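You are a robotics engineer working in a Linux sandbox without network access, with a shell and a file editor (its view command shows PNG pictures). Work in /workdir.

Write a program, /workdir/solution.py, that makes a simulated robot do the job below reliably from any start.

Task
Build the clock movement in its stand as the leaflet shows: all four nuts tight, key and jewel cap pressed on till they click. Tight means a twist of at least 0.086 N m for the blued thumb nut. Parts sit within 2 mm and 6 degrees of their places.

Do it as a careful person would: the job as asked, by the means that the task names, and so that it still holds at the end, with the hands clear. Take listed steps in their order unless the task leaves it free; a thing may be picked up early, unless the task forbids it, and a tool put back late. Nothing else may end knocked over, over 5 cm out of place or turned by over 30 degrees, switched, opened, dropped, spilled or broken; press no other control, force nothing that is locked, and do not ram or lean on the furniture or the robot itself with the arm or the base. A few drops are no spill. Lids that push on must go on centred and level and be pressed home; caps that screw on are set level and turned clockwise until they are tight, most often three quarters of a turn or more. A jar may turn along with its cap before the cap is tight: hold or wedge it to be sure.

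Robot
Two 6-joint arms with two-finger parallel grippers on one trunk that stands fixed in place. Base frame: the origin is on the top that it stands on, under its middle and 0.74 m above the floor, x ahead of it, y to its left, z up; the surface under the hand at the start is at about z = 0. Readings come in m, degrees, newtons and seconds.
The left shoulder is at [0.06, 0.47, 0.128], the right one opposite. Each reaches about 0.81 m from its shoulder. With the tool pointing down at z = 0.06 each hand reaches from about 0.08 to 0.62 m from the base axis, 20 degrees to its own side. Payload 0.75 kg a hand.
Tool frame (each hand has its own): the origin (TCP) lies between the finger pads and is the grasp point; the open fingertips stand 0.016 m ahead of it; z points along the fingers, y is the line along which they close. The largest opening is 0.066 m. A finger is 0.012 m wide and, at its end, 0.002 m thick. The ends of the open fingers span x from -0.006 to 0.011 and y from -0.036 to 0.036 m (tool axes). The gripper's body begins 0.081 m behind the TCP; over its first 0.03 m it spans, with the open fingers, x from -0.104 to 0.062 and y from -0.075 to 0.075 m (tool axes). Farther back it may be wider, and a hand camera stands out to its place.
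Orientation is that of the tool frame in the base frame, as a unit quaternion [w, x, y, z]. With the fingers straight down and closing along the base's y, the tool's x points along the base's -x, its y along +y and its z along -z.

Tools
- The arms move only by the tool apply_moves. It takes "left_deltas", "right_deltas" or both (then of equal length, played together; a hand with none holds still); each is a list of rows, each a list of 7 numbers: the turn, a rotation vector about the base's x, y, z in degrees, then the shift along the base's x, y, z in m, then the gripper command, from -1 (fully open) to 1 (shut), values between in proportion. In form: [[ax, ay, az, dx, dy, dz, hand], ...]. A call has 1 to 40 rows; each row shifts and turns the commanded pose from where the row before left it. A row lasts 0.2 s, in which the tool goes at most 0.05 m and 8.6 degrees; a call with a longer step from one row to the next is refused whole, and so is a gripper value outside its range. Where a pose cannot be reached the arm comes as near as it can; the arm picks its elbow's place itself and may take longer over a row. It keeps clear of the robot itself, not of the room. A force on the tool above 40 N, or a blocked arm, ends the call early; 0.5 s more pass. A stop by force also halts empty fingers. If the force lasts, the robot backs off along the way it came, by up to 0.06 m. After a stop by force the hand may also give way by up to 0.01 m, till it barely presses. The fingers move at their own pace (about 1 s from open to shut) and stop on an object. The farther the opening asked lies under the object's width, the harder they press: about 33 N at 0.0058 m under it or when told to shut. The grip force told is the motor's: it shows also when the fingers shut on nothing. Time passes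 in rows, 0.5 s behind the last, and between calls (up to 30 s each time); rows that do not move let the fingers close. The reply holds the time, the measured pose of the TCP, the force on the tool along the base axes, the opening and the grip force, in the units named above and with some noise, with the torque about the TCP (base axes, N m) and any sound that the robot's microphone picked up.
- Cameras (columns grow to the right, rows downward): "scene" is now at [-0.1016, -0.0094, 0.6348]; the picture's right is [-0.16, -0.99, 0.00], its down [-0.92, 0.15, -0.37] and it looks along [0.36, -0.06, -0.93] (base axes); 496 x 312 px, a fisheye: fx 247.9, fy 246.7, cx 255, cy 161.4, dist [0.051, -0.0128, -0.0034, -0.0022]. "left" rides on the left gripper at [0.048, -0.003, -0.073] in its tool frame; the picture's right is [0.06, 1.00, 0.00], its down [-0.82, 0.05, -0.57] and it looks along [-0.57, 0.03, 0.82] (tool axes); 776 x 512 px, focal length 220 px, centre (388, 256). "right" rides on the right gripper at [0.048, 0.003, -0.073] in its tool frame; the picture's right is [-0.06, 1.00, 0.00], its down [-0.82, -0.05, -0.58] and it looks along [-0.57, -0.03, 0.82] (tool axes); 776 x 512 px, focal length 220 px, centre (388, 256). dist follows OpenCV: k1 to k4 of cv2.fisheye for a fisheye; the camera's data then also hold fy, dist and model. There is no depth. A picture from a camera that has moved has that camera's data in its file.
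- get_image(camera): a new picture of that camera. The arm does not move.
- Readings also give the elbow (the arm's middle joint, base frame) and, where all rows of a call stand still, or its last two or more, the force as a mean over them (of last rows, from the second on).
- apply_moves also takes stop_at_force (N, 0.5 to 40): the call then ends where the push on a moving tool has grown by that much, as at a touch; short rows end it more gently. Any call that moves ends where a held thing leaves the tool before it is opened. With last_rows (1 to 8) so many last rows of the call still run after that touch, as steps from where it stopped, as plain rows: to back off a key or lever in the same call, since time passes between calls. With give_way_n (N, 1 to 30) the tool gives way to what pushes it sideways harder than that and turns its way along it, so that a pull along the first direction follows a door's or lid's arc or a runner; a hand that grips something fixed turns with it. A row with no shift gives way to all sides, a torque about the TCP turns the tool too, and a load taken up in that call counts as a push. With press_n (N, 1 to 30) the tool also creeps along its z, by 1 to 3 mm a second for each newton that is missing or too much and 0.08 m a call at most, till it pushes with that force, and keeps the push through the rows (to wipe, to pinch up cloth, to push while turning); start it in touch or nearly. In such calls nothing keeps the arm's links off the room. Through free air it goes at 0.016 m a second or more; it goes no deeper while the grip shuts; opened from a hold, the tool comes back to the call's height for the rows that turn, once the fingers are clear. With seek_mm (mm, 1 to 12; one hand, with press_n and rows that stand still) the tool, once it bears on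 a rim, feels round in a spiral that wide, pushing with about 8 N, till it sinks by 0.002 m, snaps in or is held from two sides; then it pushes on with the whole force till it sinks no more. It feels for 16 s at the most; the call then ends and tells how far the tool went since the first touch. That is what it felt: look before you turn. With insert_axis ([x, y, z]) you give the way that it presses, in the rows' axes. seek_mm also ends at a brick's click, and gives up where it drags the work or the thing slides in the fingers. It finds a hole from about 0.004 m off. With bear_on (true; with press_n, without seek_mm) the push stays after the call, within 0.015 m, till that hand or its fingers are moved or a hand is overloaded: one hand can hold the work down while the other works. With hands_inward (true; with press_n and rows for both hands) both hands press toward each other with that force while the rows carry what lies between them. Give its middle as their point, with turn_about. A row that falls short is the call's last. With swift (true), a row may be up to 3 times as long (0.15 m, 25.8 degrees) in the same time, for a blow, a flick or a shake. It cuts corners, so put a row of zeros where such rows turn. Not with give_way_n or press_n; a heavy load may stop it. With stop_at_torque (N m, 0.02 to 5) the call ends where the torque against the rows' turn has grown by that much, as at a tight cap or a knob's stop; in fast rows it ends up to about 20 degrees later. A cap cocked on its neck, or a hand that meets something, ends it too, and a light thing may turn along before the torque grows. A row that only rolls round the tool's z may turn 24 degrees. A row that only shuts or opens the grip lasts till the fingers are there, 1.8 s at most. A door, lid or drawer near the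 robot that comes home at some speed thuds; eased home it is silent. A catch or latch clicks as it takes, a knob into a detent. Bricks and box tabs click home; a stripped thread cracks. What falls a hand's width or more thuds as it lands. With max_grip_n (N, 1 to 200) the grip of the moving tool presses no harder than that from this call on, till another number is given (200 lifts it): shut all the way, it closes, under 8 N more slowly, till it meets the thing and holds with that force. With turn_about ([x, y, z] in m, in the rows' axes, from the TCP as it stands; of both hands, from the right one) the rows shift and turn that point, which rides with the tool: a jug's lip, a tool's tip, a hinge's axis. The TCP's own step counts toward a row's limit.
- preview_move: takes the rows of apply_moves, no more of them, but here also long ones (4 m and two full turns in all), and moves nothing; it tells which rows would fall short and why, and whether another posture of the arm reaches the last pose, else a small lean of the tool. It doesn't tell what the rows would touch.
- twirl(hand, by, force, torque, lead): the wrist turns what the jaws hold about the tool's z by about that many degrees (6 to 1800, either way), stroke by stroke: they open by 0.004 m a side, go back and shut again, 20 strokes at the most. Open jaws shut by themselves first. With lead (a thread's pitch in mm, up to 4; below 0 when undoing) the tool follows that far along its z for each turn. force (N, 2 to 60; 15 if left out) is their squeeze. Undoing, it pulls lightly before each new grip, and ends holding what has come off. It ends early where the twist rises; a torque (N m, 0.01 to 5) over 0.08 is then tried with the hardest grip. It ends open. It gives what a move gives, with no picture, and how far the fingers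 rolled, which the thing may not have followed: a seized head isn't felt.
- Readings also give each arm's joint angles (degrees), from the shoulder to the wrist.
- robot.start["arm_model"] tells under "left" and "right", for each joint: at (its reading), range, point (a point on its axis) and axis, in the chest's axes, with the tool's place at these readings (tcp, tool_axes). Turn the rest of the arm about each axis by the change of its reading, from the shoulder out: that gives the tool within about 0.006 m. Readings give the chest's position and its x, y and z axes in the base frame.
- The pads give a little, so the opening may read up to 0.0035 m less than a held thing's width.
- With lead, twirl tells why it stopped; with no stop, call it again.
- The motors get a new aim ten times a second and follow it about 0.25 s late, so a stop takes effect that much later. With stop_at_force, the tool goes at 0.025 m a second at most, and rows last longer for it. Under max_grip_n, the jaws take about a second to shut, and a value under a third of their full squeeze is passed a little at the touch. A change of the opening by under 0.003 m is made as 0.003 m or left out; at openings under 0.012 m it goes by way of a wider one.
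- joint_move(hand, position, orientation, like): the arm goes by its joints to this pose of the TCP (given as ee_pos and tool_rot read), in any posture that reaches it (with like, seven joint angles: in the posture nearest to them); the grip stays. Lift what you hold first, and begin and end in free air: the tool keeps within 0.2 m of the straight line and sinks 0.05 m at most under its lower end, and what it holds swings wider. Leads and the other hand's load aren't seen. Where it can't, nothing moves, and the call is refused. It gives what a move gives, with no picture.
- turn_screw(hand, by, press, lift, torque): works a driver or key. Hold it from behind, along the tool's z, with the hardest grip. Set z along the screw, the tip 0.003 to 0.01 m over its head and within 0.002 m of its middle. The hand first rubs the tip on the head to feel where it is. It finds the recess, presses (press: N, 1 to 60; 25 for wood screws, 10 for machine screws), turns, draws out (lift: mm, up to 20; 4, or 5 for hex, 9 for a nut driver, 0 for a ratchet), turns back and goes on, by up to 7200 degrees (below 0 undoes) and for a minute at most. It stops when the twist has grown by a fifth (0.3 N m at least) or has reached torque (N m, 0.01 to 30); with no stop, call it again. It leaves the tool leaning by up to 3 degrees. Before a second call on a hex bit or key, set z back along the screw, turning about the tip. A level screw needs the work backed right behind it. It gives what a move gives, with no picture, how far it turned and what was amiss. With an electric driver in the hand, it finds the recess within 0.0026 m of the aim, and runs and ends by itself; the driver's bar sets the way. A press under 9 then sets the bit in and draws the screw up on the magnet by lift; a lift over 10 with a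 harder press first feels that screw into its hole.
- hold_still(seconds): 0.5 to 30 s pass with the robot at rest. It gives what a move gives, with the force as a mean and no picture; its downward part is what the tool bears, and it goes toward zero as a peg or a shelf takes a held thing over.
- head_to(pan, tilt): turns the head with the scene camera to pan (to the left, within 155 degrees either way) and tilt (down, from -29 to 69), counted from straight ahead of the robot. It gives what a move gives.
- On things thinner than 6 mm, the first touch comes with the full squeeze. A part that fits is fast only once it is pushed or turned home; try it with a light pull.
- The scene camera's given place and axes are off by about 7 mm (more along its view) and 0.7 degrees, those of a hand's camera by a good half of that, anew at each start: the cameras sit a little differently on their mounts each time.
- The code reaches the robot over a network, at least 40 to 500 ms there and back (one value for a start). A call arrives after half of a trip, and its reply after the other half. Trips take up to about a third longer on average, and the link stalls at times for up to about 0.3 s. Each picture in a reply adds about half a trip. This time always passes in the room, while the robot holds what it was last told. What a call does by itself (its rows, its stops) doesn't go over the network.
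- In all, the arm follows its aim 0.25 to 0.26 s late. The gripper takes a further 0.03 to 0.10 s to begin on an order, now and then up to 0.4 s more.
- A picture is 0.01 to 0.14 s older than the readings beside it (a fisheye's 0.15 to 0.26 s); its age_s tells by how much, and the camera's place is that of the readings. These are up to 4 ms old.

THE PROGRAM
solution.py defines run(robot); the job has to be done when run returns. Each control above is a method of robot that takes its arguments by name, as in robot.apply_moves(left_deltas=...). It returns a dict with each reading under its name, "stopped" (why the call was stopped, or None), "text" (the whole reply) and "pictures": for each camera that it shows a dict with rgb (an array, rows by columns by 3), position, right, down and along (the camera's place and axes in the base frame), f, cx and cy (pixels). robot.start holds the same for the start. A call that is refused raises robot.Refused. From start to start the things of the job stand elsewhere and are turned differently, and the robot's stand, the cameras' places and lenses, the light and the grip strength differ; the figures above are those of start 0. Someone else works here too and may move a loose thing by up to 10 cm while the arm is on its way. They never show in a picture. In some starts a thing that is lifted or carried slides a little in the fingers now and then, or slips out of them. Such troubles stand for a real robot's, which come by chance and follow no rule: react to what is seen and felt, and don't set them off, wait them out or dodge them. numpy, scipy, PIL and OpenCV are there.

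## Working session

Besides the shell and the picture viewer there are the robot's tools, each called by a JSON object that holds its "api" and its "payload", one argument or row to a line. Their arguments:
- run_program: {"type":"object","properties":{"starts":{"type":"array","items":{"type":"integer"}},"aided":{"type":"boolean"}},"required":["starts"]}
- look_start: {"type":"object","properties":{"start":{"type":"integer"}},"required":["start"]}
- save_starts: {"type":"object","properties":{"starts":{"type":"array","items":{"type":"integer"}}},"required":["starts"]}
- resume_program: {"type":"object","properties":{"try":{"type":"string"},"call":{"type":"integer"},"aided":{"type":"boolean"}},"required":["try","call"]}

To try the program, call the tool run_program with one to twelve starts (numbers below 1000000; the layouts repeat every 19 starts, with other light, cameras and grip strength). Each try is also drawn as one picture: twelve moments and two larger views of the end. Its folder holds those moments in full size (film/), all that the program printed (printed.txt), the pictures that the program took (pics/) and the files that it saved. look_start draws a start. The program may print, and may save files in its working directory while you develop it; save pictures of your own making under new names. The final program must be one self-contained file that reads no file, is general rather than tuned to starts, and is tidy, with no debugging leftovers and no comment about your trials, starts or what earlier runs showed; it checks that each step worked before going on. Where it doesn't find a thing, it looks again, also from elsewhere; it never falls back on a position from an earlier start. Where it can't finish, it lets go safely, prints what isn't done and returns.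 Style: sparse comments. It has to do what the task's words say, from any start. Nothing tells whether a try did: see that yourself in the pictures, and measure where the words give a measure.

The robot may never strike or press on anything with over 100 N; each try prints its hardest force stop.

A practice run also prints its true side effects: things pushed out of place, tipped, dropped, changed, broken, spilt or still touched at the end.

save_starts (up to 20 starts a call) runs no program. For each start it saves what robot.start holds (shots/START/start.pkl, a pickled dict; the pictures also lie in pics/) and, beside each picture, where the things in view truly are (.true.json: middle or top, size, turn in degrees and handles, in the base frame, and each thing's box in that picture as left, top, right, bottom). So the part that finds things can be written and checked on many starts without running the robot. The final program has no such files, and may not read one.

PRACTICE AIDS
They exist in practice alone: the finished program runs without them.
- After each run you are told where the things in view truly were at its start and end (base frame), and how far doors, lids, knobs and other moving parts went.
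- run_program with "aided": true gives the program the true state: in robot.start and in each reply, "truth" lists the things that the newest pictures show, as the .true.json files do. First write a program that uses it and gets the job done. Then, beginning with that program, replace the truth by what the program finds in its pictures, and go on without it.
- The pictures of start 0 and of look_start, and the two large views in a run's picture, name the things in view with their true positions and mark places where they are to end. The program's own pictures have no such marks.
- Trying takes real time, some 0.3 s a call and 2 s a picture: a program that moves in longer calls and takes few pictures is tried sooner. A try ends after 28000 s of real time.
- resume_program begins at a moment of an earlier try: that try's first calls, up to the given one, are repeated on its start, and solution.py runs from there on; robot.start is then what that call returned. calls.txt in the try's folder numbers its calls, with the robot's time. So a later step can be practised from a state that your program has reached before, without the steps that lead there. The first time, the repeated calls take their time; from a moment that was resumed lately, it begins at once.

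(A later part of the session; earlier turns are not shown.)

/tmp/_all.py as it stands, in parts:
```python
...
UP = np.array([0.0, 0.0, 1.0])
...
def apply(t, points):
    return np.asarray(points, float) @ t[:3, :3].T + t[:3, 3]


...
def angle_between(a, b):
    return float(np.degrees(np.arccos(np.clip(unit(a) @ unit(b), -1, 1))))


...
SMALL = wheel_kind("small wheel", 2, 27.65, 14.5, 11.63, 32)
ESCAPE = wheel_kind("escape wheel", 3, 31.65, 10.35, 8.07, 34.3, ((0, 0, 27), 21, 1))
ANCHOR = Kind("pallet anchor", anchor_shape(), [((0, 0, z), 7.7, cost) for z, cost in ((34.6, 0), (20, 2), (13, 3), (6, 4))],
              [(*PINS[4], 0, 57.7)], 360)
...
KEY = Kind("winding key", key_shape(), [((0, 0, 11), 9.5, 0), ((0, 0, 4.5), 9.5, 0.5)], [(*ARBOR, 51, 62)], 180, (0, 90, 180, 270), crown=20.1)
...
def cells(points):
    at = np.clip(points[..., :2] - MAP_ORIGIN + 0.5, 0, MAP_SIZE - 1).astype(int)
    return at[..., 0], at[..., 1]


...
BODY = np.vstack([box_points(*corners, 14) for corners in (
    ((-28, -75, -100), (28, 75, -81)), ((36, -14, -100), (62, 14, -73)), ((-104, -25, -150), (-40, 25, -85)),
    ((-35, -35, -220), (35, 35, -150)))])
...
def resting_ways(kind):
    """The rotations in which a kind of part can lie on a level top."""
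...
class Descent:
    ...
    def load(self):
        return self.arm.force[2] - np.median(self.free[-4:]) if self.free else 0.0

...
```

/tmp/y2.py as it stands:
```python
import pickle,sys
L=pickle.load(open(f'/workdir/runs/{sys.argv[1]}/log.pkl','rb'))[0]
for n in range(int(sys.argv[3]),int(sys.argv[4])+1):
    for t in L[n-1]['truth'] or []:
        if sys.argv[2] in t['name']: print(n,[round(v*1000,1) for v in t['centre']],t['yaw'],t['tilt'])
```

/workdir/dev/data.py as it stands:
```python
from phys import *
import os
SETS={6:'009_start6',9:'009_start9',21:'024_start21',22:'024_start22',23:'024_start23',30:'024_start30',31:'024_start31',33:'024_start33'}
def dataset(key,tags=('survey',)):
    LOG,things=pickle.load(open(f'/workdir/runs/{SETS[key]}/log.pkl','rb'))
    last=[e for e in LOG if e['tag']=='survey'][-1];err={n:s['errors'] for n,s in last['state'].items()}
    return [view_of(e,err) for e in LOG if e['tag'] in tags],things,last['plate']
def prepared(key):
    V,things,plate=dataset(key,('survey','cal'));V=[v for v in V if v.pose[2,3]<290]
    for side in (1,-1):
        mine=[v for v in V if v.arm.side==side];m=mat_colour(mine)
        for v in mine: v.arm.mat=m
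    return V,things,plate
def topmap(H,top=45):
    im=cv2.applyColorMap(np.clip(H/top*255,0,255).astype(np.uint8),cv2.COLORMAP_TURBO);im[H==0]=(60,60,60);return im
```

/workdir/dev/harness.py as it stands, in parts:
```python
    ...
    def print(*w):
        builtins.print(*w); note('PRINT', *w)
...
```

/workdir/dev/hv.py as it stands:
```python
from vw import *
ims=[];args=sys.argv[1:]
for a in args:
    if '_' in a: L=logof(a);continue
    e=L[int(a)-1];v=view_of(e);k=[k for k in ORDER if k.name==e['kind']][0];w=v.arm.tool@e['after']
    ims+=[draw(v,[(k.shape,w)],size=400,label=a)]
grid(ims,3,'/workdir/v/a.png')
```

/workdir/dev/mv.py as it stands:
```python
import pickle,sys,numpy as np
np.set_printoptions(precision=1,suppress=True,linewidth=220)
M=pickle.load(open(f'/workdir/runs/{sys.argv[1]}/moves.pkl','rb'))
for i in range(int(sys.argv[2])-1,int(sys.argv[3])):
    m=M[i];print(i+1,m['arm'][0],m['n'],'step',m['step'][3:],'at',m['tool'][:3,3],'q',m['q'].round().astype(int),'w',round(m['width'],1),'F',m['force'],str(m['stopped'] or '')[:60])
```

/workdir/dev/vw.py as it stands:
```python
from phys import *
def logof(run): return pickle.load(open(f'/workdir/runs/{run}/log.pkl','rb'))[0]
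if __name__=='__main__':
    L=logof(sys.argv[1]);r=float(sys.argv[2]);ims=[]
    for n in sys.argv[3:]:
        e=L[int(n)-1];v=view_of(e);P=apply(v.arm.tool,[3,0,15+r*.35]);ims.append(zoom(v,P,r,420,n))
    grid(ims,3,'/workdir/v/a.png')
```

View /workdir/v/b.png

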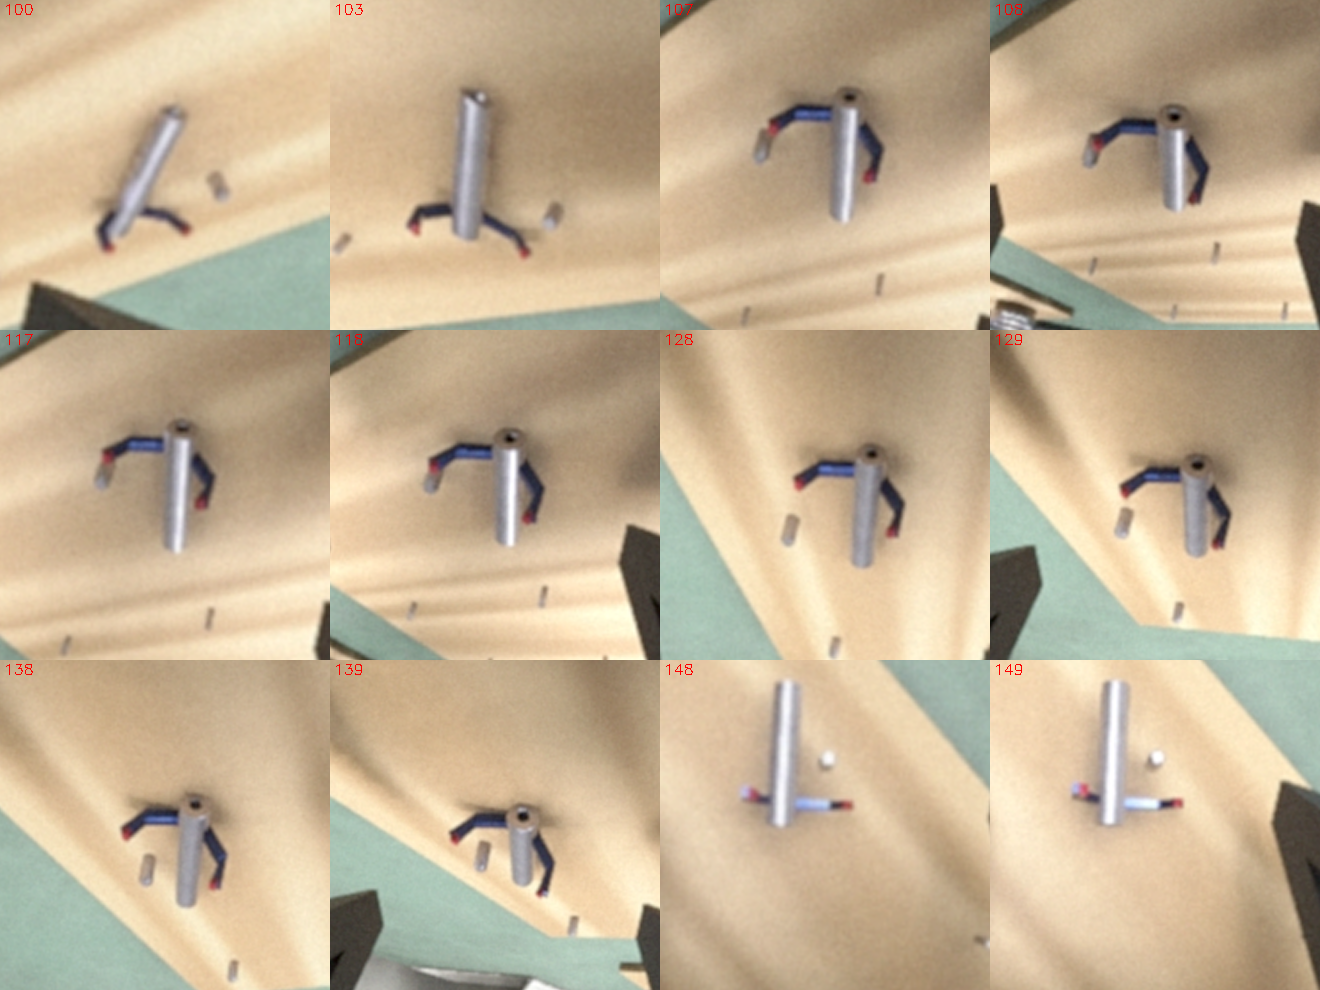

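View /workdir/v/a.png

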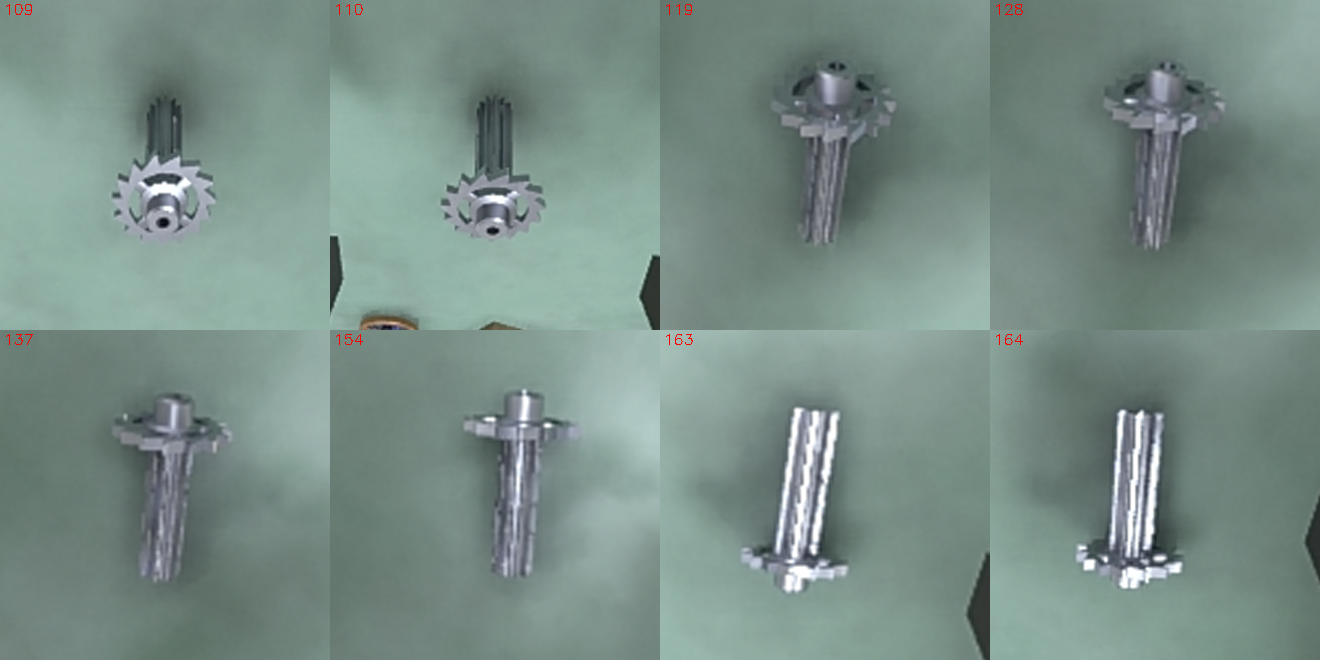

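```bash
cd /workdir; cat /tmp/g1.py; python dev/mv.py 041_start119 422 431 | cut -c1-200; for r in runs/03[4-9]_* runs/041_*; do b=$(basename $r); python dev/story.py $b 'escape' 3 | cut -c1-130 | sed "s/^/$b /"; done
```

```text
import pickle,glob,re,numpy as np,sys
pat=sys.argv[1]
for f in sorted(glob.glob('/workdir/runs/03[2-9]*/notes.txt')+glob.glob('/workdir/runs/04*/notes.txt')):
    try: M=pickle.load(open(f[:-9]+'moves.pkl','rb'))
    except: continue
    lines=open(f).read().split('\n')
    for i,l in enumerate(lines):
        m=re.match(r'\[\d+s (\d+)p (\d+)m\] '+pat+r'.* at (\[.*?\]) tilt (\d+) (\w+) (\S+) (\S+)',l)
        if not m: continue
        k=int(m[2]);j=next((j for j in range(k,min(k+40,len(M))) if M[j]['grip']>.99),None)
        if j is None: continue
        ws=[]
        for x in M[j:j+40]:
            if x['grip']<.99: break
            ws.append(x['width'])
        fol=[re.sub(r'\s+',' ',x.split('follow')[1].rsplit('[',1)[0]) for x in lines[i:i+12] if 'follow' in x][:1]
        print(f.split('/')[-2][:3],f.split('/')[-2][9:],'t',m[4],m[5][0],m[7],'w',np.round(ws[:4],1),round(ws[-1],1),fol)
422 l 2 step [0. 0. 0.] at [125.5 274.8  95.8] q [ 98 -11 135 -31  78 138] w 65.7 F [-0.9 -0.9  4.3] 
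423 l 5 step [ -1.9  -1.  -34.3] at [123.5 274.6  63.2] q [ 98  -6 138 -32  71 141] w 65.7 F [-0.9 -1.5  3.9] 
424 l 2 step [0. 0. 0.] at [123.6 274.7  63. ] q [ 98  -6 138 -32  71 141] w 65.7 F [-0.7 -1.1  4.3] 
425 l 1 step [0. 0. 0.] at [124.1 275.2  62.1] q [ 98  -6 138 -32  71 141] w 21.2 F [ 0.2 -0.3  1.3] 
426 l 4 step [-0.  -0.4 -4.7] at [123.8 273.9  57.6] q [ 98  -5 138 -32  70 142] w 21.2 F [-0.4 -1.6  4.7] 
427 l 4 step [ 0.1  0.3 -4.8] at [123.7 274.9  53.2] q [ 98  -5 139 -32  69 142] w 21.2 F [-0.6 -2.7  5.2] 
428 l 3 step [ 0.2 -0.2 -2.2] at [123.5 274.6  51.6] q [ 98  -4 139 -32  68 142] w 21.2 F [-0.4 -1.3  5. ] 
429 l 2 step [ 0.3 -0.1 -1.2] at [124.2 274.6  50.2] q [ 98  -4 139 -32  68 142] w 21.2 F [-0.7 -1.4  4.6] 
430 l 1 step [0. 0. 0.] at [124.5 274.6  50. ] q [ 98  -4 139 -33  68 142] w 0.0 F [ 0.2 -0.9  3.6] 
431 l 1 step [0. 0. 0.] at [125.  274.7  49.8] q [ 98  -4 139 -33  68 142] w 14.0 F [-0.7 -1.1  4.5] 
034_start1 90p escape [376 -17 19] t0 r 60/10 c1.7 D s.73 s.7 z-0.4/1.2
034_start11 92p escape [486 114 19] t0 l 315/10 c2.6 D s.69 s.64 z-0.3/-0.1 !is not in fingers. id0<[420 -23 24] t36 .34|> id0<[470 137 8] t78
034_start11 186p escape [470 136 9] t83 l 195/-35 c7.9 D s.45 s.47 z-0.2/0.3
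034_start2 98p escape [291 206 29] t2 l 15/10 c2.2 D s.57 s.57 z0.5/-0.7 !is not in fingers. id1<|>
034_start2 107p escape [290 207 28] t0 l 285/20 c2.8 D s.69 s.61 z-0.4/-0.5
034_start3 107p escape [373 366 22] t1 l 330/10 c2.2 D s.59 s.58 z1.2/-1.1
034_start6 99p escape [436 307 19] t0 l 315/10 c2.2 D s.66 s.62 z0.8/-0.7
034_start7 99p escape [169 -20 18] t0 r 30/0 c1.2 D s.74 s.7 z-0.2/-0.9
036_start0 90p escape [112 18 20] t0 r 60/0 c1.2 D s.57 s.53 z-0.1/-0.7
036_start1 99p escape [376 -18 19] t0 r 60/10 c1.7 D s.73 s.68 z0.1/-0.2
036_start13 101p escape [465 301 19] t0 l 330/20 c3.2 D s.65 s.62 z0.7/-0.5
036_start16 92p escape [170 -170 19] t1 r 30/0 c1.2 D s.76 s.66 z2/-1.8
036_start5 149p escape [187 223 20] t1 l 270/20 c3.9 D s.72 s.64 z1.3/0.9
036_start8 138p escape [451 14 20] t1 r 45/20 c3.9 D s.67 s.64 z1.4/2.4 !is not in fingers. id0<[455 1 8] t75 .43|[455 2 11] t80 .45>
036_start8 148p escape [455 2 11] t80 r 195/-80 c10.3 >[155 -21 4] 79 s.5 s.52 z0.9/0.3 id0<[170 -10 9] t73 .42|[170 -10 11] t78 .52>
036_start8 160p escape [170 -10 11] t78 l 180/-35 c7.6 D s.47 s.48 z0.4/-0.2
037_start109 93p escape [397 250 28] t0 l 345/20 c1.9 D s.63 s.58 z1.3/-1.1
037_start97 91p escape [291 204 29] t1 l 285/20 c1.9 D s.61 s.56 z-0.2/-0.0
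037_start98 95p escape [373 366 22] t0 l 15/20 c1.9 D s.65 s.61 z-0.1/-0.8
037_start99 83p escape [350 149 28] t1 r 225/-45 c5.8 D s.64 s.64 z2.5/-0.5
041_start117 83p escape [373 366 22] t1 l 345/10 c2.1 D s.58 s.58 z0.7/-2.2
041_start119 103p escape [187 223 20] t0 l 270/20 c3.9 D s.73 s.67 z1/-3.0 !has turned in fingers.
041_start119 108p escape [129 278 19] t1 l 30/32 c5.1 D s.59 s.59 z0/-0.4 !is not in fingers. id0<[100 284 9] t75 .46|[101 283 11] t80 .51>
041_start119 118p escape [101 283 11] t80 l 180/-70 c8.2 >[186 4 4] 79 s.4 !is not where it was. id0<[101 283 8] t77 .44|[101 283 9] t80 .51>
041_start122 122p escape [451 14 20] t0 r 45/20 c2.8 D s.62 s.62 z-0.6/-0.0
041_start124 83p escape [471 298 19] t1 l 345/20 c1.8 D s.56 s.55 z2.4/-1.6
041_start125 83p escape [486 112 19] t0 l 315/10 c2.4 D s.59 s.52 z0.4/-0.6
041_start126 89p escape [352 55 20] t1 r 60/20 c2.2 D s.71 s.67 z1.5/1.2
```

```bash
cd /workdir; sed -n 1,297p src/b_vision.py | sed -n '95,297p'
```

```text
        wall = self.rows[:, 9] != 0
        d = eye[:2] - points[wall, :2]
        radius = self.rows[wall, 10]
        spread = np.arccos(np.minimum(radius / np.maximum(np.hypot(*d.T), 1e-6), 1))
        a = np.arctan2(d[:, 1], d[:, 0]) + self.rows[wall, 9] * spread
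        outward[wall] = np.c_[np.cos(a), np.sin(a), 0 * a]
        points[wall] += outward[wall] * radius[:, None]
        return points, outward


def sample(image, uv):
    flat = uv.reshape(uv.shape[0], -1, 2).astype(np.float32)
    values = cv2.remap(image, flat, None, cv2.INTER_LINEAR, borderMode=cv2.BORDER_REPLICATE)
    return values.reshape(uv.shape[:-1] + image.shape[2:])


@functools.lru_cache(14)
def gradients(view):
    colour = cv2.GaussianBlur(cv2.transform(view.rgb.astype(np.float32), COLOUR_MIX), (0, 0), 0.6)
    return [cv2.Scharr(colour, -1, k, 1 - k).astype(np.int16) for k in (1, 0)]


class View:
    """A hand camera's picture."""

    def __init__(self, picture):
        self.rgb = picture["rgb"][:400].copy()
        self.f = picture["f"]
        self.centre = np.array([picture["cx"], picture["cy"]]) - 0.5
        self.size = np.array(self.rgb.shape[1::-1])
        axes = np.c_[picture["right"], picture["down"], picture["along"]]
        self.read = pose(Rotation.from_matrix(axes).as_matrix(), np.array(picture["position"]) * 1000)
        self.pose = self.read
        self.blocked = np.zeros(self.rgb.shape[:2], np.uint8)
        self.level = cv2.blur(cv2.transform(self.rgb, COLOUR_MIX[:1]), (7, 7))

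    def mask_fingers(self, lens, width):
        for side in (-1, 1):
            corners = np.array(FINGER_OUTLINE) * [1, side, 1] + [0, side * width / 2, 0]
            uv = self.pixels(apply(inverse(lens), corners))
            below = [[uv[-1, 0], 2000], [uv[0, 0], 2000]]
            cv2.fillPoly(self.blocked, [np.vstack([uv, below]).round().astype(np.int32)], 1)
        self.blocked = cv2.dilate(self.blocked, np.ones((5, 5)))

    def altered(self, where, blocked):
        other = copy.copy(self)
        other.pose, other.blocked = where, blocked
        other.__dict__.pop("edge_maps", None)
        return other

    def without(self, points):
        """The same view with whatever these points cover left out."""
        cover = np.zeros_like(self.blocked)
        cv2.fillConvexPoly(cover, cv2.convexHull(self.project(points).clip(-2000, 2000).astype(np.int32)), 1)
        return self.altered(self.pose, self.blocked | cv2.dilate(cover, np.ones((7, 7))))

    def edge_maps(self):
        """Edge clarity for eight directions of the normal, widened by a pixel or two."""
        dx, dy = (slope.astype(np.float32) / 32 for slope in gradients(self))
        ones = np.ones((1, 3), np.float32)
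        xx, xy, yy = (cv2.GaussianBlur(cv2.transform(p, ones), (3, 3), 0.6) for p in (dx * dx, dx * dy, dy * dy))
        half, maps = (1.5 + np.float32(0.035) * self.level) ** 2, []
        for a in np.arange(8) * np.pi / 8:
            c, s = float(np.cos(a)), float(np.sin(a))
            across = np.maximum(c * c * xx + 2 * c * s * xy + s * s * yy, 0)
            net = np.maximum(np.sqrt(across) - 1.5 * np.sqrt(np.maximum(xx + yy - across, 0)), 0) ** 2
            clarity = (255 * net / (net + half)).astype(np.uint8) * (1 - self.blocked)
            maps.append(cv2.GaussianBlur(clarity, (0, 0), 0.8))
        return np.array(maps)

    def pixels(self, in_camera):
        return in_camera[..., :2] / np.maximum(in_camera[..., 2:], 1.0) * self.f + self.centre

    def project(self, points):
        return self.pixels(apply(inverse(self.pose), points))

    def rays(self, uv):
        flat = (np.asarray(uv, float) - self.centre) / self.f
        return np.concatenate([flat, np.ones_like(flat[..., :1])], -1) @ self.pose[:3, :3].T

    def on_level(self, uv, z):
        ray = self.rays(uv)
        return self.pose[:3, 3] + ray * ((z - self.pose[2, 3]) / np.minimum(ray[..., 2:], -1e-3))

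    def on_mat(self):
        return self.on_level(np.dstack(np.meshgrid(*map(np.arange, self.size))), 0)

    def clear(self, uv):
        inside = np.all((uv > 2) & (uv < self.size - 3), -1)
        at = np.clip(uv + 0.5, 0, self.size - 1).astype(int)
        return inside & (self.blocked[at[..., 1], at[..., 0]] == 0)

    def outline(self, shape, where, eye=None):
        """The visible edge samples: index, point in the camera's frame, pixel and outward pixel normal."""
        to_camera = inverse(self.pose if eye is None else eye) @ where
        origin = inverse(to_camera)[:3, 3]
        points, outward = shape.seen_from(origin)
        seen = apply(to_camera, points)
        uv = self.pixels(seen)
        along = self.pixels(apply(to_camera, points + 0.1 * shape.rows[:, 3:6])) - uv
        away = self.pixels(apply(to_camera, points + 0.1 * outward)) - uv
        normal = unit(along[:, ::-1] * [1, -1])
        normal *= np.where((normal * away).sum(1) < 0, -1, 1)[:, None]
        length = np.linalg.norm(along, axis=1) * 10 * seen[:, 2] / self.f
        facing = (shape.rows[:, 13:] * (origin - points)).sum(1) >= 0
        keep = np.flatnonzero(self.clear(uv) & facing & (seen[:, 2] > 15) & (length > 0.15))
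        keep = keep[~shape.hides(points[keep], origin)]
        weight = shape.rows[keep, 12] * np.minimum(length[keep], 1)
        return keep, seen[keep], uv[keep], normal[keep], weight

    def strength(self, uv, normal, sign):
        """How clearly an edge with this normal runs through each pixel, from 0 to 1, and its raw slope."""
        tangent = normal[..., ::-1] * [1, -1]
        gx, gy = (sum(sample(slope, uv + k * tangent) for k in (-1, 0, 1)) / 96 for slope in gradients(self))
        across = gx * normal[..., :1] + gy * normal[..., 1:]
        slope = np.linalg.norm(across, axis=-1)
        askew = np.linalg.norm(gx * tangent[..., :1] + gy * tangent[..., 1:], axis=-1)
        net = np.maximum(slope - askew, 0) * np.where(sign * across[..., 0] > 0, 0.15, 1)
        half = 1.5 + 0.035 * sample(self.level, uv)
        return net ** 2 / (net ** 2 + half ** 2), slope

    def nearest_edges(self, uv, normal, sign, reach):
        steps = np.arange(-np.ceil(reach) - 1, np.ceil(reach) + 1.1, 0.5)
        line = uv[:, None] + steps[:, None] * normal[:, None]
        clarity, slope = self.strength(line, normal[:, None], sign[:, None])
        left, mid, right = slope[:, :-4], slope[:, 2:-2], slope[:, 4:]
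        peak = (mid >= slope[:, 1:-3]) & (mid > slope[:, 3:-1]) & self.clear(line[:, 2:-2])
        offset = steps[2:-2] + np.clip(0.5 * (left - right) / np.minimum(left - 2 * mid + right, -1e-3), -0.5, 0.5)
        merit = peak * clarity[:, 2:-2] * mid ** 0.5 * np.exp(-(offset / reach) ** 2 * 1.5)
        at = np.arange(len(uv)), merit.argmax(1)
        return offset[at], (peak * clarity[:, 2:-2])[at]


class Fit:
    def __init__(self, where, info, score, seen):
        self.pose, self.info, self.score, self.seen = where, info, score, seen


def fit(shape, views, where, prior=None, centre=None, reaches=(5, 3.5, 2.5, 2, 1.5, 1.5)):
    """Moves a shape's pose onto the edges in the views; prior is an information matrix about centre."""
    centre = where if centre is None else centre
    prior = np.eye(6) * 1e-4 if prior is None else prior
    info, score, seen = prior, 0.0, 0.0
    for reach in reaches:
        slopes, offsets, weights, counts = [], [], [], []
        for view in views:
            keep, points, uv, normal, weight = view.outline(shape, where)
            if not len(keep):
                continue
            offset, clarity = view.nearest_edges(uv, normal, shape.rows[keep, 11], reach)
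            depth = points[:, 2:]
            pull = np.c_[normal, -(normal * points[:, :2]).sum(1, keepdims=True) / depth] * view.f / depth
            pull = pull @ view.pose[:3, :3].T
            arm = apply(view.pose, points) - where[:3, 3]
            slopes.append(np.c_[np.radians(np.cross(arm, pull)), pull])
            offsets.append(offset)
            weights.append(weight * clarity)
            counts.append(weight)
        if not slopes:
            return Fit(where, prior, 0.0, 0.0)
        slopes, offsets, weights, counts = map(np.concatenate, (slopes, offsets, weights, counts))
        drift, step, scale = gap(where, centre), np.zeros(6), 0.35 * reach
        for _ in range(4):
            w = weights / (1 + ((offsets - slopes @ step) / scale) ** 2) / (scale + 0.3) ** 2
            info = slopes.T @ (slopes * w[:, None]) + prior
            step = np.linalg.solve(info, slopes.T @ (w * offsets) - prior @ drift)
        where = nudged(where, step)
        seen = counts.sum() / shape.total
        score = (weights * np.exp(-((offsets - slopes @ step) / 1.0) ** 2)).sum() / counts.sum()
    return Fit(where, info, score, seen)


def scan(shape, views, where, offsets):
    """A quick edge score of the shape shifted by each of the offsets."""
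    total, count = np.zeros(len(offsets)), 1e-6
    for view in views:
        _, _, uv, normal, weight = view.outline(shape, where)
        if weight.sum() < 0.15 * shape.total:
            continue
        uv, normal, weight = (values[::len(uv) // 150 + 1] for values in (uv, normal, weight))
        moved = view.project(where[:3, 3] + offsets) - view.project(where[:3, 3])
        u, v = ((np.int32(uv[:, k] * 8 + 4) + np.int32(moved[:, k, None] * 8)) >> 3 for k in (0, 1))
        direction = np.int32(np.round(np.arctan2(normal[:, 1], normal[:, 0]) * 8 / np.pi)) % 8
        rows, columns = view.blocked.shape
        at = (direction * rows + v.clip(0, rows - 1)) * columns + u.clip(0, columns - 1)
        total += view.edge_maps.take(at) @ np.float32(weight / 255)
        count += weight.sum()
    return total / count


def lattice(radius, step):
    k = np.arange(-(radius // step), radius // step + 1) * step
    points = np.array([(x, y, 0) for x in k for y in k], float)
    return points[np.hypot(points[:, 0], points[:, 1]) <= radius]


def spread(turns, shifts, axes=np.eye(3)):
    """The information matrix of independent errors (degrees, mm) along the given axes."""
    info = np.zeros((6, 6))
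    info[:3, :3] = axes @ np.diag(1 / (np.ones(3) * turns) ** 2) @ axes.T
    info[3:, 3:] = axes @ np.diag(1 / (np.ones(3) * shifts) ** 2) @ axes.T
    return info
```

```bash
cd /workdir; python /tmp/g1.py escape | tail -14 | cut -c1-150; cd dev; cat offline.py | head -70; python - <<'E'
from offline import *
for w in resting_ways(KEY): print(angle_between(w[:,2],UP), w[2].round(2))
for k in (ANCHOR,ESCAPE,SMALL):print([round(angle_between(w[:,2],UP)) for w in resting_ways(k)])
E
python /tmp/y2.py 041_start119 key 330 440 | awk '{k=$2$3$4$5$6} k!=p{print} {p=k}' | head -30
```

```text
037 98 t 0 l 20 w [21.3 21.3 21.3 21.3] 21.3 [' 0 0.57 [-0.1 -0.7 0.2] [ 0.1 -0.1 0.1] ']
037 99 t 1 r -45 w [21.3 21.3 21.3 21.3] 21.3 [' 0 0.72 [-0.1 0.3 -0.6] [0.2 0.1 0.1] ']
041 117 t 1 l 10 w [21.3 21.3 21.3 21.3] 21.3 [' 0 0.56 [-0.2 -0.5 0.1] [0.2 0. 0.1] ']
041 119 t 0 l 20 w [6.5 6.2 6.2 6.2] 6.2 [' 0.045 0.69 [ 0.1 -6.8 -0.3] [-0.3 0. -0.1] ']
041 119 t 1 l 32 w [0.] 0.0 []
041 119 t 79 l -90 w [0. 0. 0. 0.] 0.0 []
041 119 t 77 l -100 w [4.8 0.  0. ] 0.0 []
041 119 t 79 l 80 w [4.8 0.  0. ] 0.0 [' 0.073 0.67 [-0.1 7.5 -1.1] [-0.7 0.4 -0.3] ']
041 119 t 79 l -110 w [6.5 6.4 6.4 6.4] 6.2 [' 0.073 0.67 [-0.1 7.5 -1.1] [-0.7 0.4 -0.3] ']
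041 119 t 76 r -45 w [21.2 21.2 21.2 21.2] 21.2 [' 0.045 0.53 [ 0.1 -4.1 1.3] [-0.6 -0. -0.4] ']
041 122 t 0 r 20 w [21.6 21.6 21.6 21.6] 21.2 [' 0 0.65 [-0.1 -0.4 0.1] [-0.2 -0. -0.1] ']
041 124 t 1 l 20 w [21.3 21.3 21.3 21.3] 21.3 [' 0 0.54 [-0.1 -0. 0.2] [-0.4 -0. -0.1] ']
041 125 t 0 l 10 w [21.4 21.4 21.4 21.4] 21.4 [' 0 0.45 [-0.7 -0.3 0.5] [0.1 0.1 0.1] ']
041 126 t 1 r 20 w [21.3 21.3 21.3 21.3] 21.3 [' 0 0.61 [-0.6 -0.4 0.9] [ 0.1 0.1 -0. ] ']
from data import *
class FakeRobot:
    def __init__(s): s.start=pickle.load(open('/workdir/shots/0/start.pkl','rb'))
def all_things(n):
    import json
    T={}
    for c in('scene','left','right'):
        d=json.load(open(f'/workdir/shots/{n}/pics/000_{c}.true.json'))
        for x in d if isinstance(d,list) else d['things']: T[(x['name'],*np.round(np.array(x['centre'])*100))]=x
    return list(T.values())
def fake_job(things):
    j=Job(FakeRobot());p=[t for t in things if t['name']=='pillar plate'][0]
    j.calibration.plate=pose(rot_z(p['yaw']),(p['centre'][0]*1000,p['centre'][1]*1000,24))
    H=true_ground(things);H[fine(FIXED)>0]=0;H[H==150]=0;H[H==600]=0;j.ground=np.maximum(H,fine(FIXED));j.parts=true_parts(things);j.layout=type('L',(),dict(bare=lambda s:j.ground,level=lambda s,p:np.minimum(j.ground[cells(p)],8)))();return j
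def advance(j,kind,seat):
    j.works=np.vstack([j.works,kind.cloud+seat[:3]])
89.99999999999999 [-0. -1.  0.]
47.30898170722729 [0.74 0.   0.68]
0.005729577936284885 [-0.  0.  1.]
179.99427042206372 [-0.  0. -1.]
[90, 90, 90, 90, 70, 69, 69, 63, 63, 61, 61, 155, 180, 162, 162, 158, 158, 0]
[79, 180, 0]
[69, 139, 180, 0]
342 [147.0, -5.0, 5.0] 121.0 91
344 [150.0, -4.0, 57.0] 121.0 103
346 [293.0, 1.0, 131.0] -45.0 2
347 [291.0, 1.0, 110.0] -44.0 1
348 [291.0, 1.0, 112.0] -44.0 1
349 [291.0, 2.0, 110.0] -44.0 1
350 [290.0, 0.0, 114.0] -44.0 1
351 [291.0, 0.0, 111.0] -44.0 2
352 [290.0, 1.0, 111.0] -44.0 1
353 [292.0, 2.0, 110.0] -44.0 1
354 [292.0, 2.0, 114.0] -44.0 1
355 [291.0, 0.0, 110.0] -44.0 1
356 [292.0, 0.0, 113.0] -44.0 1
357 [291.0, 1.0, 110.0] -44.0 1
358 [290.0, 1.0, 116.0] -44.0 2
359 [290.0, -1.0, 111.0] -44.0 1
360 [290.0, 0.0, 111.0] -44.0 1
361 [292.0, 2.0, 109.0] -44.0 1
362 [152.0, 17.0, 58.0] -169.0 55
384 [149.0, -5.0, 6.0] 120.0 105
386 [148.0, 0.0, 41.0] 120.0 104
387 [148.0, -5.0, 47.0] 119.0 89
396 [149.0, -4.0, 6.0] 120.0 105
398 [148.0, -3.0, 57.0] 120.0 104
399 [147.0, -5.0, 49.0] 120.0 90
408 [149.0, -4.0, 6.0] 120.0 105
410 [149.0, -4.0, 56.0] 120.0 104
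411 [147.0, -6.0, 48.0] 120.0 90
420 [148.0, -5.0, 6.0] 120.0 105
422 [146.0, -2.0, 41.0] 120.0 104
```

```bash
cd /workdir; grep -n -E '^\[[0-9]+s (34[4-9]|35[0-3])p' runs/041_start119/notes.txt | cut -c1-150 | head -60; python dev/hv.py 041_start119 344 346 347 349 353 434
```

```text
600:[2488s 344p 2137m]    follow 0.066 0.51 [ -0.6 -11.9  -0.7] [ 0.5  0.6 -1.2] [0.4  0.47 0.46 0.47 0.49 0.51 0.51 0.49 0.33]
601:[2495s 345p 2141m]    follow 0 0.63 [-0.3  0.1  0.1] [ 0.2 -0.2 -0.5] [0.63 0.63 0.63 0.63 0.62 0.63 0.64 0.64]
602:[2498s 346p 2143m]    follow 0 0.62 [ 0.2 -0.   0. ] [-0.1 -0.1 -0.3] [0.62 0.62 0.62 0.62 0.65 0.64 0.65 0.65]
603:[2503s 347p 2149m]    follow 0 0.59 [-0.2 -0.1  0.1] [-0.   0.   0.1] [0.59 0.59 0.59 0.59 0.59 0.6  0.61 0.61]
604:[2504s 347p 2151m]    peck -4.1 [ 0.2 -0.3 -0.2  0.4 -0.   0.1] -0.8
605:[2505s 347p 2152m]    peck -2.3 [ 0.1  0.  -0.2  0.3 -0.1  0. ] -0.4
606:[2505s 347p 2153m]    peck -1.4 [-0.3 -0.3 -0.2  0.1  0.1  0. ] 3.8
607:[2506s 347p 2154m]    peck -1.4 [-0.3 -0.3 -0.1  0.2  0.1  0. ] 4.4
608:[2506s 347p 2155m]    peck -1.3 [-0.3 -0.3 -0.1  0.2  0.2  0. ] 6.0
609:[2507s 347p 2156m]    peck -1.3 [-0.3 -0.3 -0.1  0.1  0.2  0. ] 7.3
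610:[2510s 348p 2160m]    follow 0 0.59 [ 0.  0. -0.] [-0.   0.   0.1] [0.59 0.59 0.59 0.58 0.59 0.59 0.6  0.61]
611:[2515s 349p 2169m]    follow 0 0.59 [-0.  0.  0.] [ 0. -0. -0.] [0.59 0.59 0.59 0.59 0.59 0.6  0.61 0.62]
612:[2517s 349p 2172m]    peck -1.0 [-0.2 -0.  -0.1 -0.4 -0.3 -0. ] -1.8
613:[2517s 349p 2173m]    peck -1.0 [-0.2 -0.  -0.1 -0.4 -0.2 -0. ] 0.0
614:[2518s 349p 2174m]    peck -0.7 [-0.2 -0.1 -0.2 -0.3 -0.1 -0. ] 1.7
615:[2518s 349p 2175m]    peck -0.7 [-0.2 -0.1 -0.2 -0.5 -0.1 -0. ] 4.2
616:[2519s 349p 2176m]    peck -1.3 [-0.1 -0.3 -0.2 -0.7 -0.2  0. ] 6.1
617:[2519s 349p 2177m]    peck -1.4 [-0.  -0.4 -0.2 -0.9 -0.1  0.1] 7.5
618:[2522s 350p 2181m]    follow 0 0.6 [ 0.1 -0.1 -0. ] [-0.  -0.  -0.1] [0.6  0.6  0.6  0.6  0.62 0.62 0.62 0.62]
619:[2527s 351p 2188m]    follow 0 0.59 [-0.1  0.1  0. ] [-0.   0.   0.1] [0.59 0.59 0.59 0.59 0.6  0.6  0.61 0.61]
620:[2529s 351p 2190m]    peck -3.8 [-0.1 -0.  -0.2 -0.4  0.1 -0. ] -0.7
621:[2529s 351p 2191m]    peck -3.2 [-0.2 -0.1 -0.2 -0.5  0.2 -0. ] -0.3
622:[2530s 351p 2192m]    peck -1.8 [-0.  -0.1 -0.  -0.2  0.1  0. ] -1.0
623:[2530s 351p 2193m]    peck -1.2 [-0.1 -0.   0.  -0.1 -0.  -0. ] 3.0
624:[2531s 351p 2194m]    peck -1.3 [-0.  -0.1 -0.2 -0.3  0.1  0. ] 3.8
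625:[2531s 351p 2195m]    peck -1.3 [-0.  -0.1 -0.2 -0.4  0.1  0. ] 6.4
626:[2531s 351p 2196m]    peck -1.4 [ 0.1 -0.  -0.1 -0.4  0.   0. ] 8.8
627:[2535s 352p 2200m]    follow 0 0.59 [0. 0. 0.] [ 0.  -0.  -0.1] [0.59 0.59 0.59 0.6  0.61 0.61 0.62 0.62]
628:[2542s 353p 2209m]    follow 0 0.59 [-0.1 -0.1 -0. ] [-0.  0.  0.] [0.59 0.59 0.58 0.58 0.6  0.6  0.6  0.6 ]
629:[2544s 353p 2212m]    peck -3.7 [ 0.2  0.2  0.2 -0.5  0.1  0. ] 0.8
630:[2545s 353p 2213m]    peck -1.8 [-0.   0.1 -0.4 -0.7 -0.  -0. ] 0.0
631:[2545s 353p 2214m]    peck -1.3 [ 0.1  0.1 -0.3 -0.4  0.1 -0. ] 1.3
632:[2546s 353p 2215m]    peck -1.4 [ 0.1  0.  -0.5 -0.7  0.2  0. ] 4.4
633:[2547s 353p 2216m]    peck -1.8 [ 0.4 -0.  -0.2 -0.5 -0.4  0.1] 6.4
634:[2547s 353p 2217m]    peck -0.9 [ 0.   0.1  0.  -0.2 -0.5 -0. ] 7.3
```

View /workdir/v/a.png

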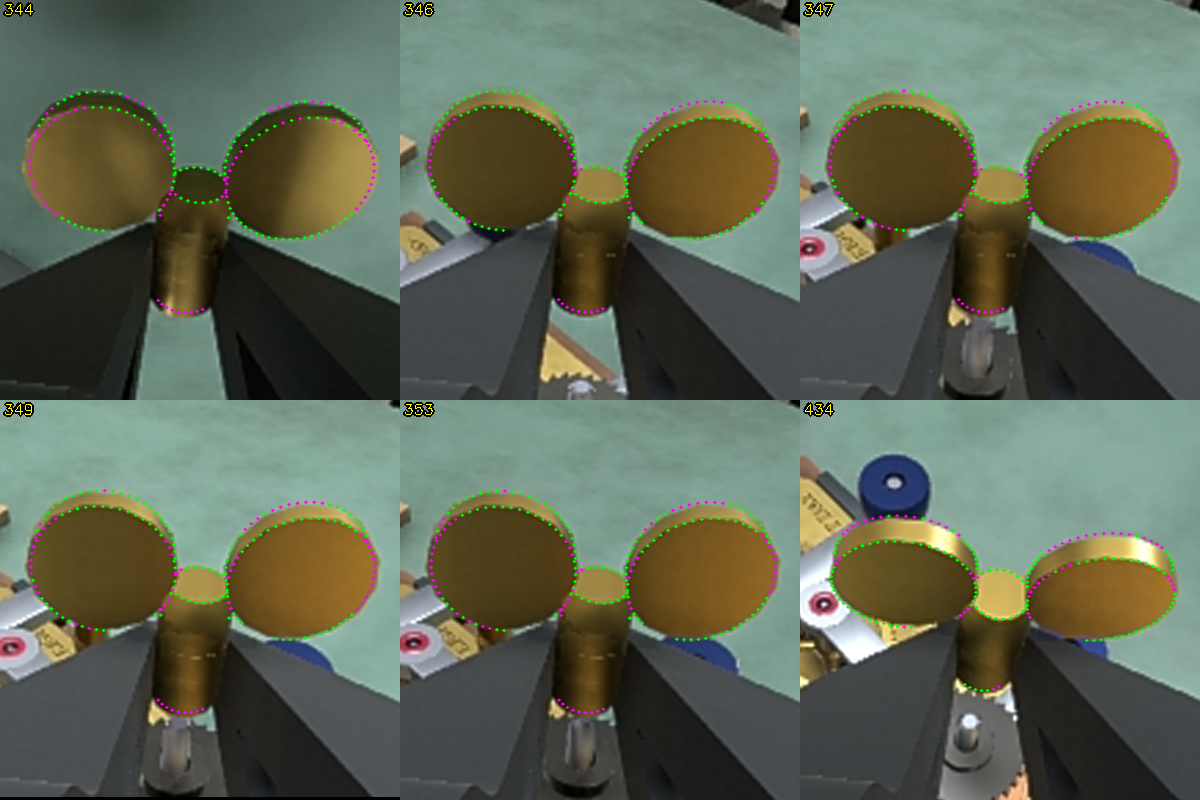

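```bash
cd /workdir/dev; cat ../src/h_bench.py | sed -n 1,95p; python - <<'E'
from offline import *
M=pickle.load(open('/workdir/runs/041_start119/moves.pkl','rb'));st=pickle.load(open('/workdir/runs/041_start119/state.pkl','rb'))
g=st[1].astype(np.float32)
for i in (2155,2176,2195,2640):
    T=M[i]['tool'];b=apply(T,BODY);c=b[:,2]-g[cells(b)];k=c.argmin();print(T[:3,3].round(),T[:3,2].round(2),b[k].round(),c[k].round(1),BODY[k],M[i]['q'].round())
E
```

```text
STILL = np.zeros(6)
TRAVEL, CARRY = 165.0, 105.0
HAND = np.vstack([BODY, finger_points(66)[::3], finger_points(0)[::3]])


def aimed(arm, point, axes, distance, row=140):
    """The tool's pose that shows a point at this distance and picture row."""
    ray = arm.lens[:3, :3] @ unit([0, (row - 256) / 220, 1])
    return pose(axes, np.array(point, float) - axes @ (arm.lens[:3, 3] + distance * ray))


def assembly(steps):
    """The plate's shape with these parts on their seats."""
    shape = PLATE
    for kind, seat in steps:
        shape = shape.joined(kind.shape, seat[:3], 0.5 * (kind in (*BRIDGES, NUT)))
    return shape


class Bench:
    """Both arms, their calibration and the plate."""

    def __init__(self, robot):
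        self.robot = robot
        self.arms = [Arm(robot, name, self.take) for name in ("right", "left")]
        self.calibration = Calibration(self.arms)
        self.done, self.built, self.works, self.sounds = [], PLATE, STAND, ""
        self.parts, self.ground = [], fine(FIXED)

    def take(self, reply):
        self.sounds += str(reply.get("heard") or "")
        for arm in self.arms:
            arm.take(reply)

    @property
    def plate(self):
        return self.calibration.plate

    @property
    def clicked(self):
        return "snap" in self.sounds or "click" in self.sounds

    def other(self, arm):
        return self.arms[arm is self.arms[0]]

    def park(self, arm):
        home = pose(hand_axes(40 * arm.side), (290, -340 * arm.side, 230))
        if norm(gap(home, arm.tool)[3:]) > 40:
            self.travel(arm, home)

    def heights(self, without=None, ground=None):
        heights = stamp((self.ground if ground is None else ground).copy(), apply(self.plate, self.works))
        for part in self.parts:
            if part is not without:
                stamp(heights, part.cloud())
        return heights

    def headroom(self, more=0):
        """A function that tells how far a hand at a pose is above everything near it."""
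        heights = cv2.dilate(np.maximum(self.heights(), more), np.ones((31, 31)))

        def above(tool):
            points = apply(tool, HAND)
            return (points[:, 2] - heights[cells(points)]).min()
        return above

    def travel(self, arm, target, level=TRAVEL, margin=10, speed=40):
        """Rises, crosses over on a way that is free and comes down on the target."""
        here, above, routes = arm.tool, self.headroom(), []
        for detour, top in itertools.product((False, True), np.arange(level, 260, 25)):
            rise, sink = ([arm.raised(tool, z) for z in np.arange(top, tool[2, 3] + 5, -25)] for tool in (here, target))
            via = [pose(hand_axes(55 * arm.side), (240, -190 * arm.side, top))] * detour
            stops = [(rise + [here])[0], *via, (sink + [target])[0]]
            crossing = [tool for leg in zip(stops, stops[1:]) for tool in arm.arc(*leg)]
            tight = sum(above(tool) < margin for tool in crossing)
            routes.append((tight + 1.5 * detour, len(routes), [*rise[::-1], *crossing, *sink[1:], target]))
            if not tight:
                break
        return arm.go(*min(routes)[2], speed=speed, within=14)

    def look(self, arm):
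        arm.rows([STILL] * 2)
        return arm.look()

    def see_plate(self, view):
        """The plate's fit to this view, the prior that it was made with, and whether it can be trusted."""
        expected = self.calibration.expected(view)
        cover = np.linalg.inv(expected)
        doubt = np.sqrt(np.diag(cover)[3:].sum())
        prior, rough, starts = expected / 25, [], [self.plate]
        if doubt > 2:
            offsets, wide = lattice(min(3 * doubt, 15), 1.5), (0,) if doubt < 8 else (-1, 0, 1)
            for step, yaw, rise in itertools.product(lattice(min(3 * doubt, 85), 20), wide, wide):
                likely = cover[:, 3:5] @ np.linalg.solve(cover[3:5, 3:5], step[:2])
                where = nudged(self.plate, likely + [0, 0, 4 * yaw, 0, 0, 12 * rise])
[299.   5.  91.] [-0.67 -0.69 -0.27] [359. 101.  15.] 6.5 [-104.   25.  -85.] [43. 42. 81. 70. 84. 57.]
[300.   6.  91.] [-0.67 -0.69 -0.27] [359. 102.  14.] 6.1 [-104.   25.  -85.] [43. 42. 81. 70. 84. 57.]
[299.   5.  92.] [-0.67 -0.69 -0.27] [359. 100.  14.] 6.4 [-104.   25.  -85.] [43. 42. 81. 70. 84. 57.]
[300.   8.  90.] [-0.58 -0.58 -0.57] [399.  92.  54.] 39.0 [-104.   -12.5  -85. ] [46. 36. 79. 52. 76. 70.]
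```

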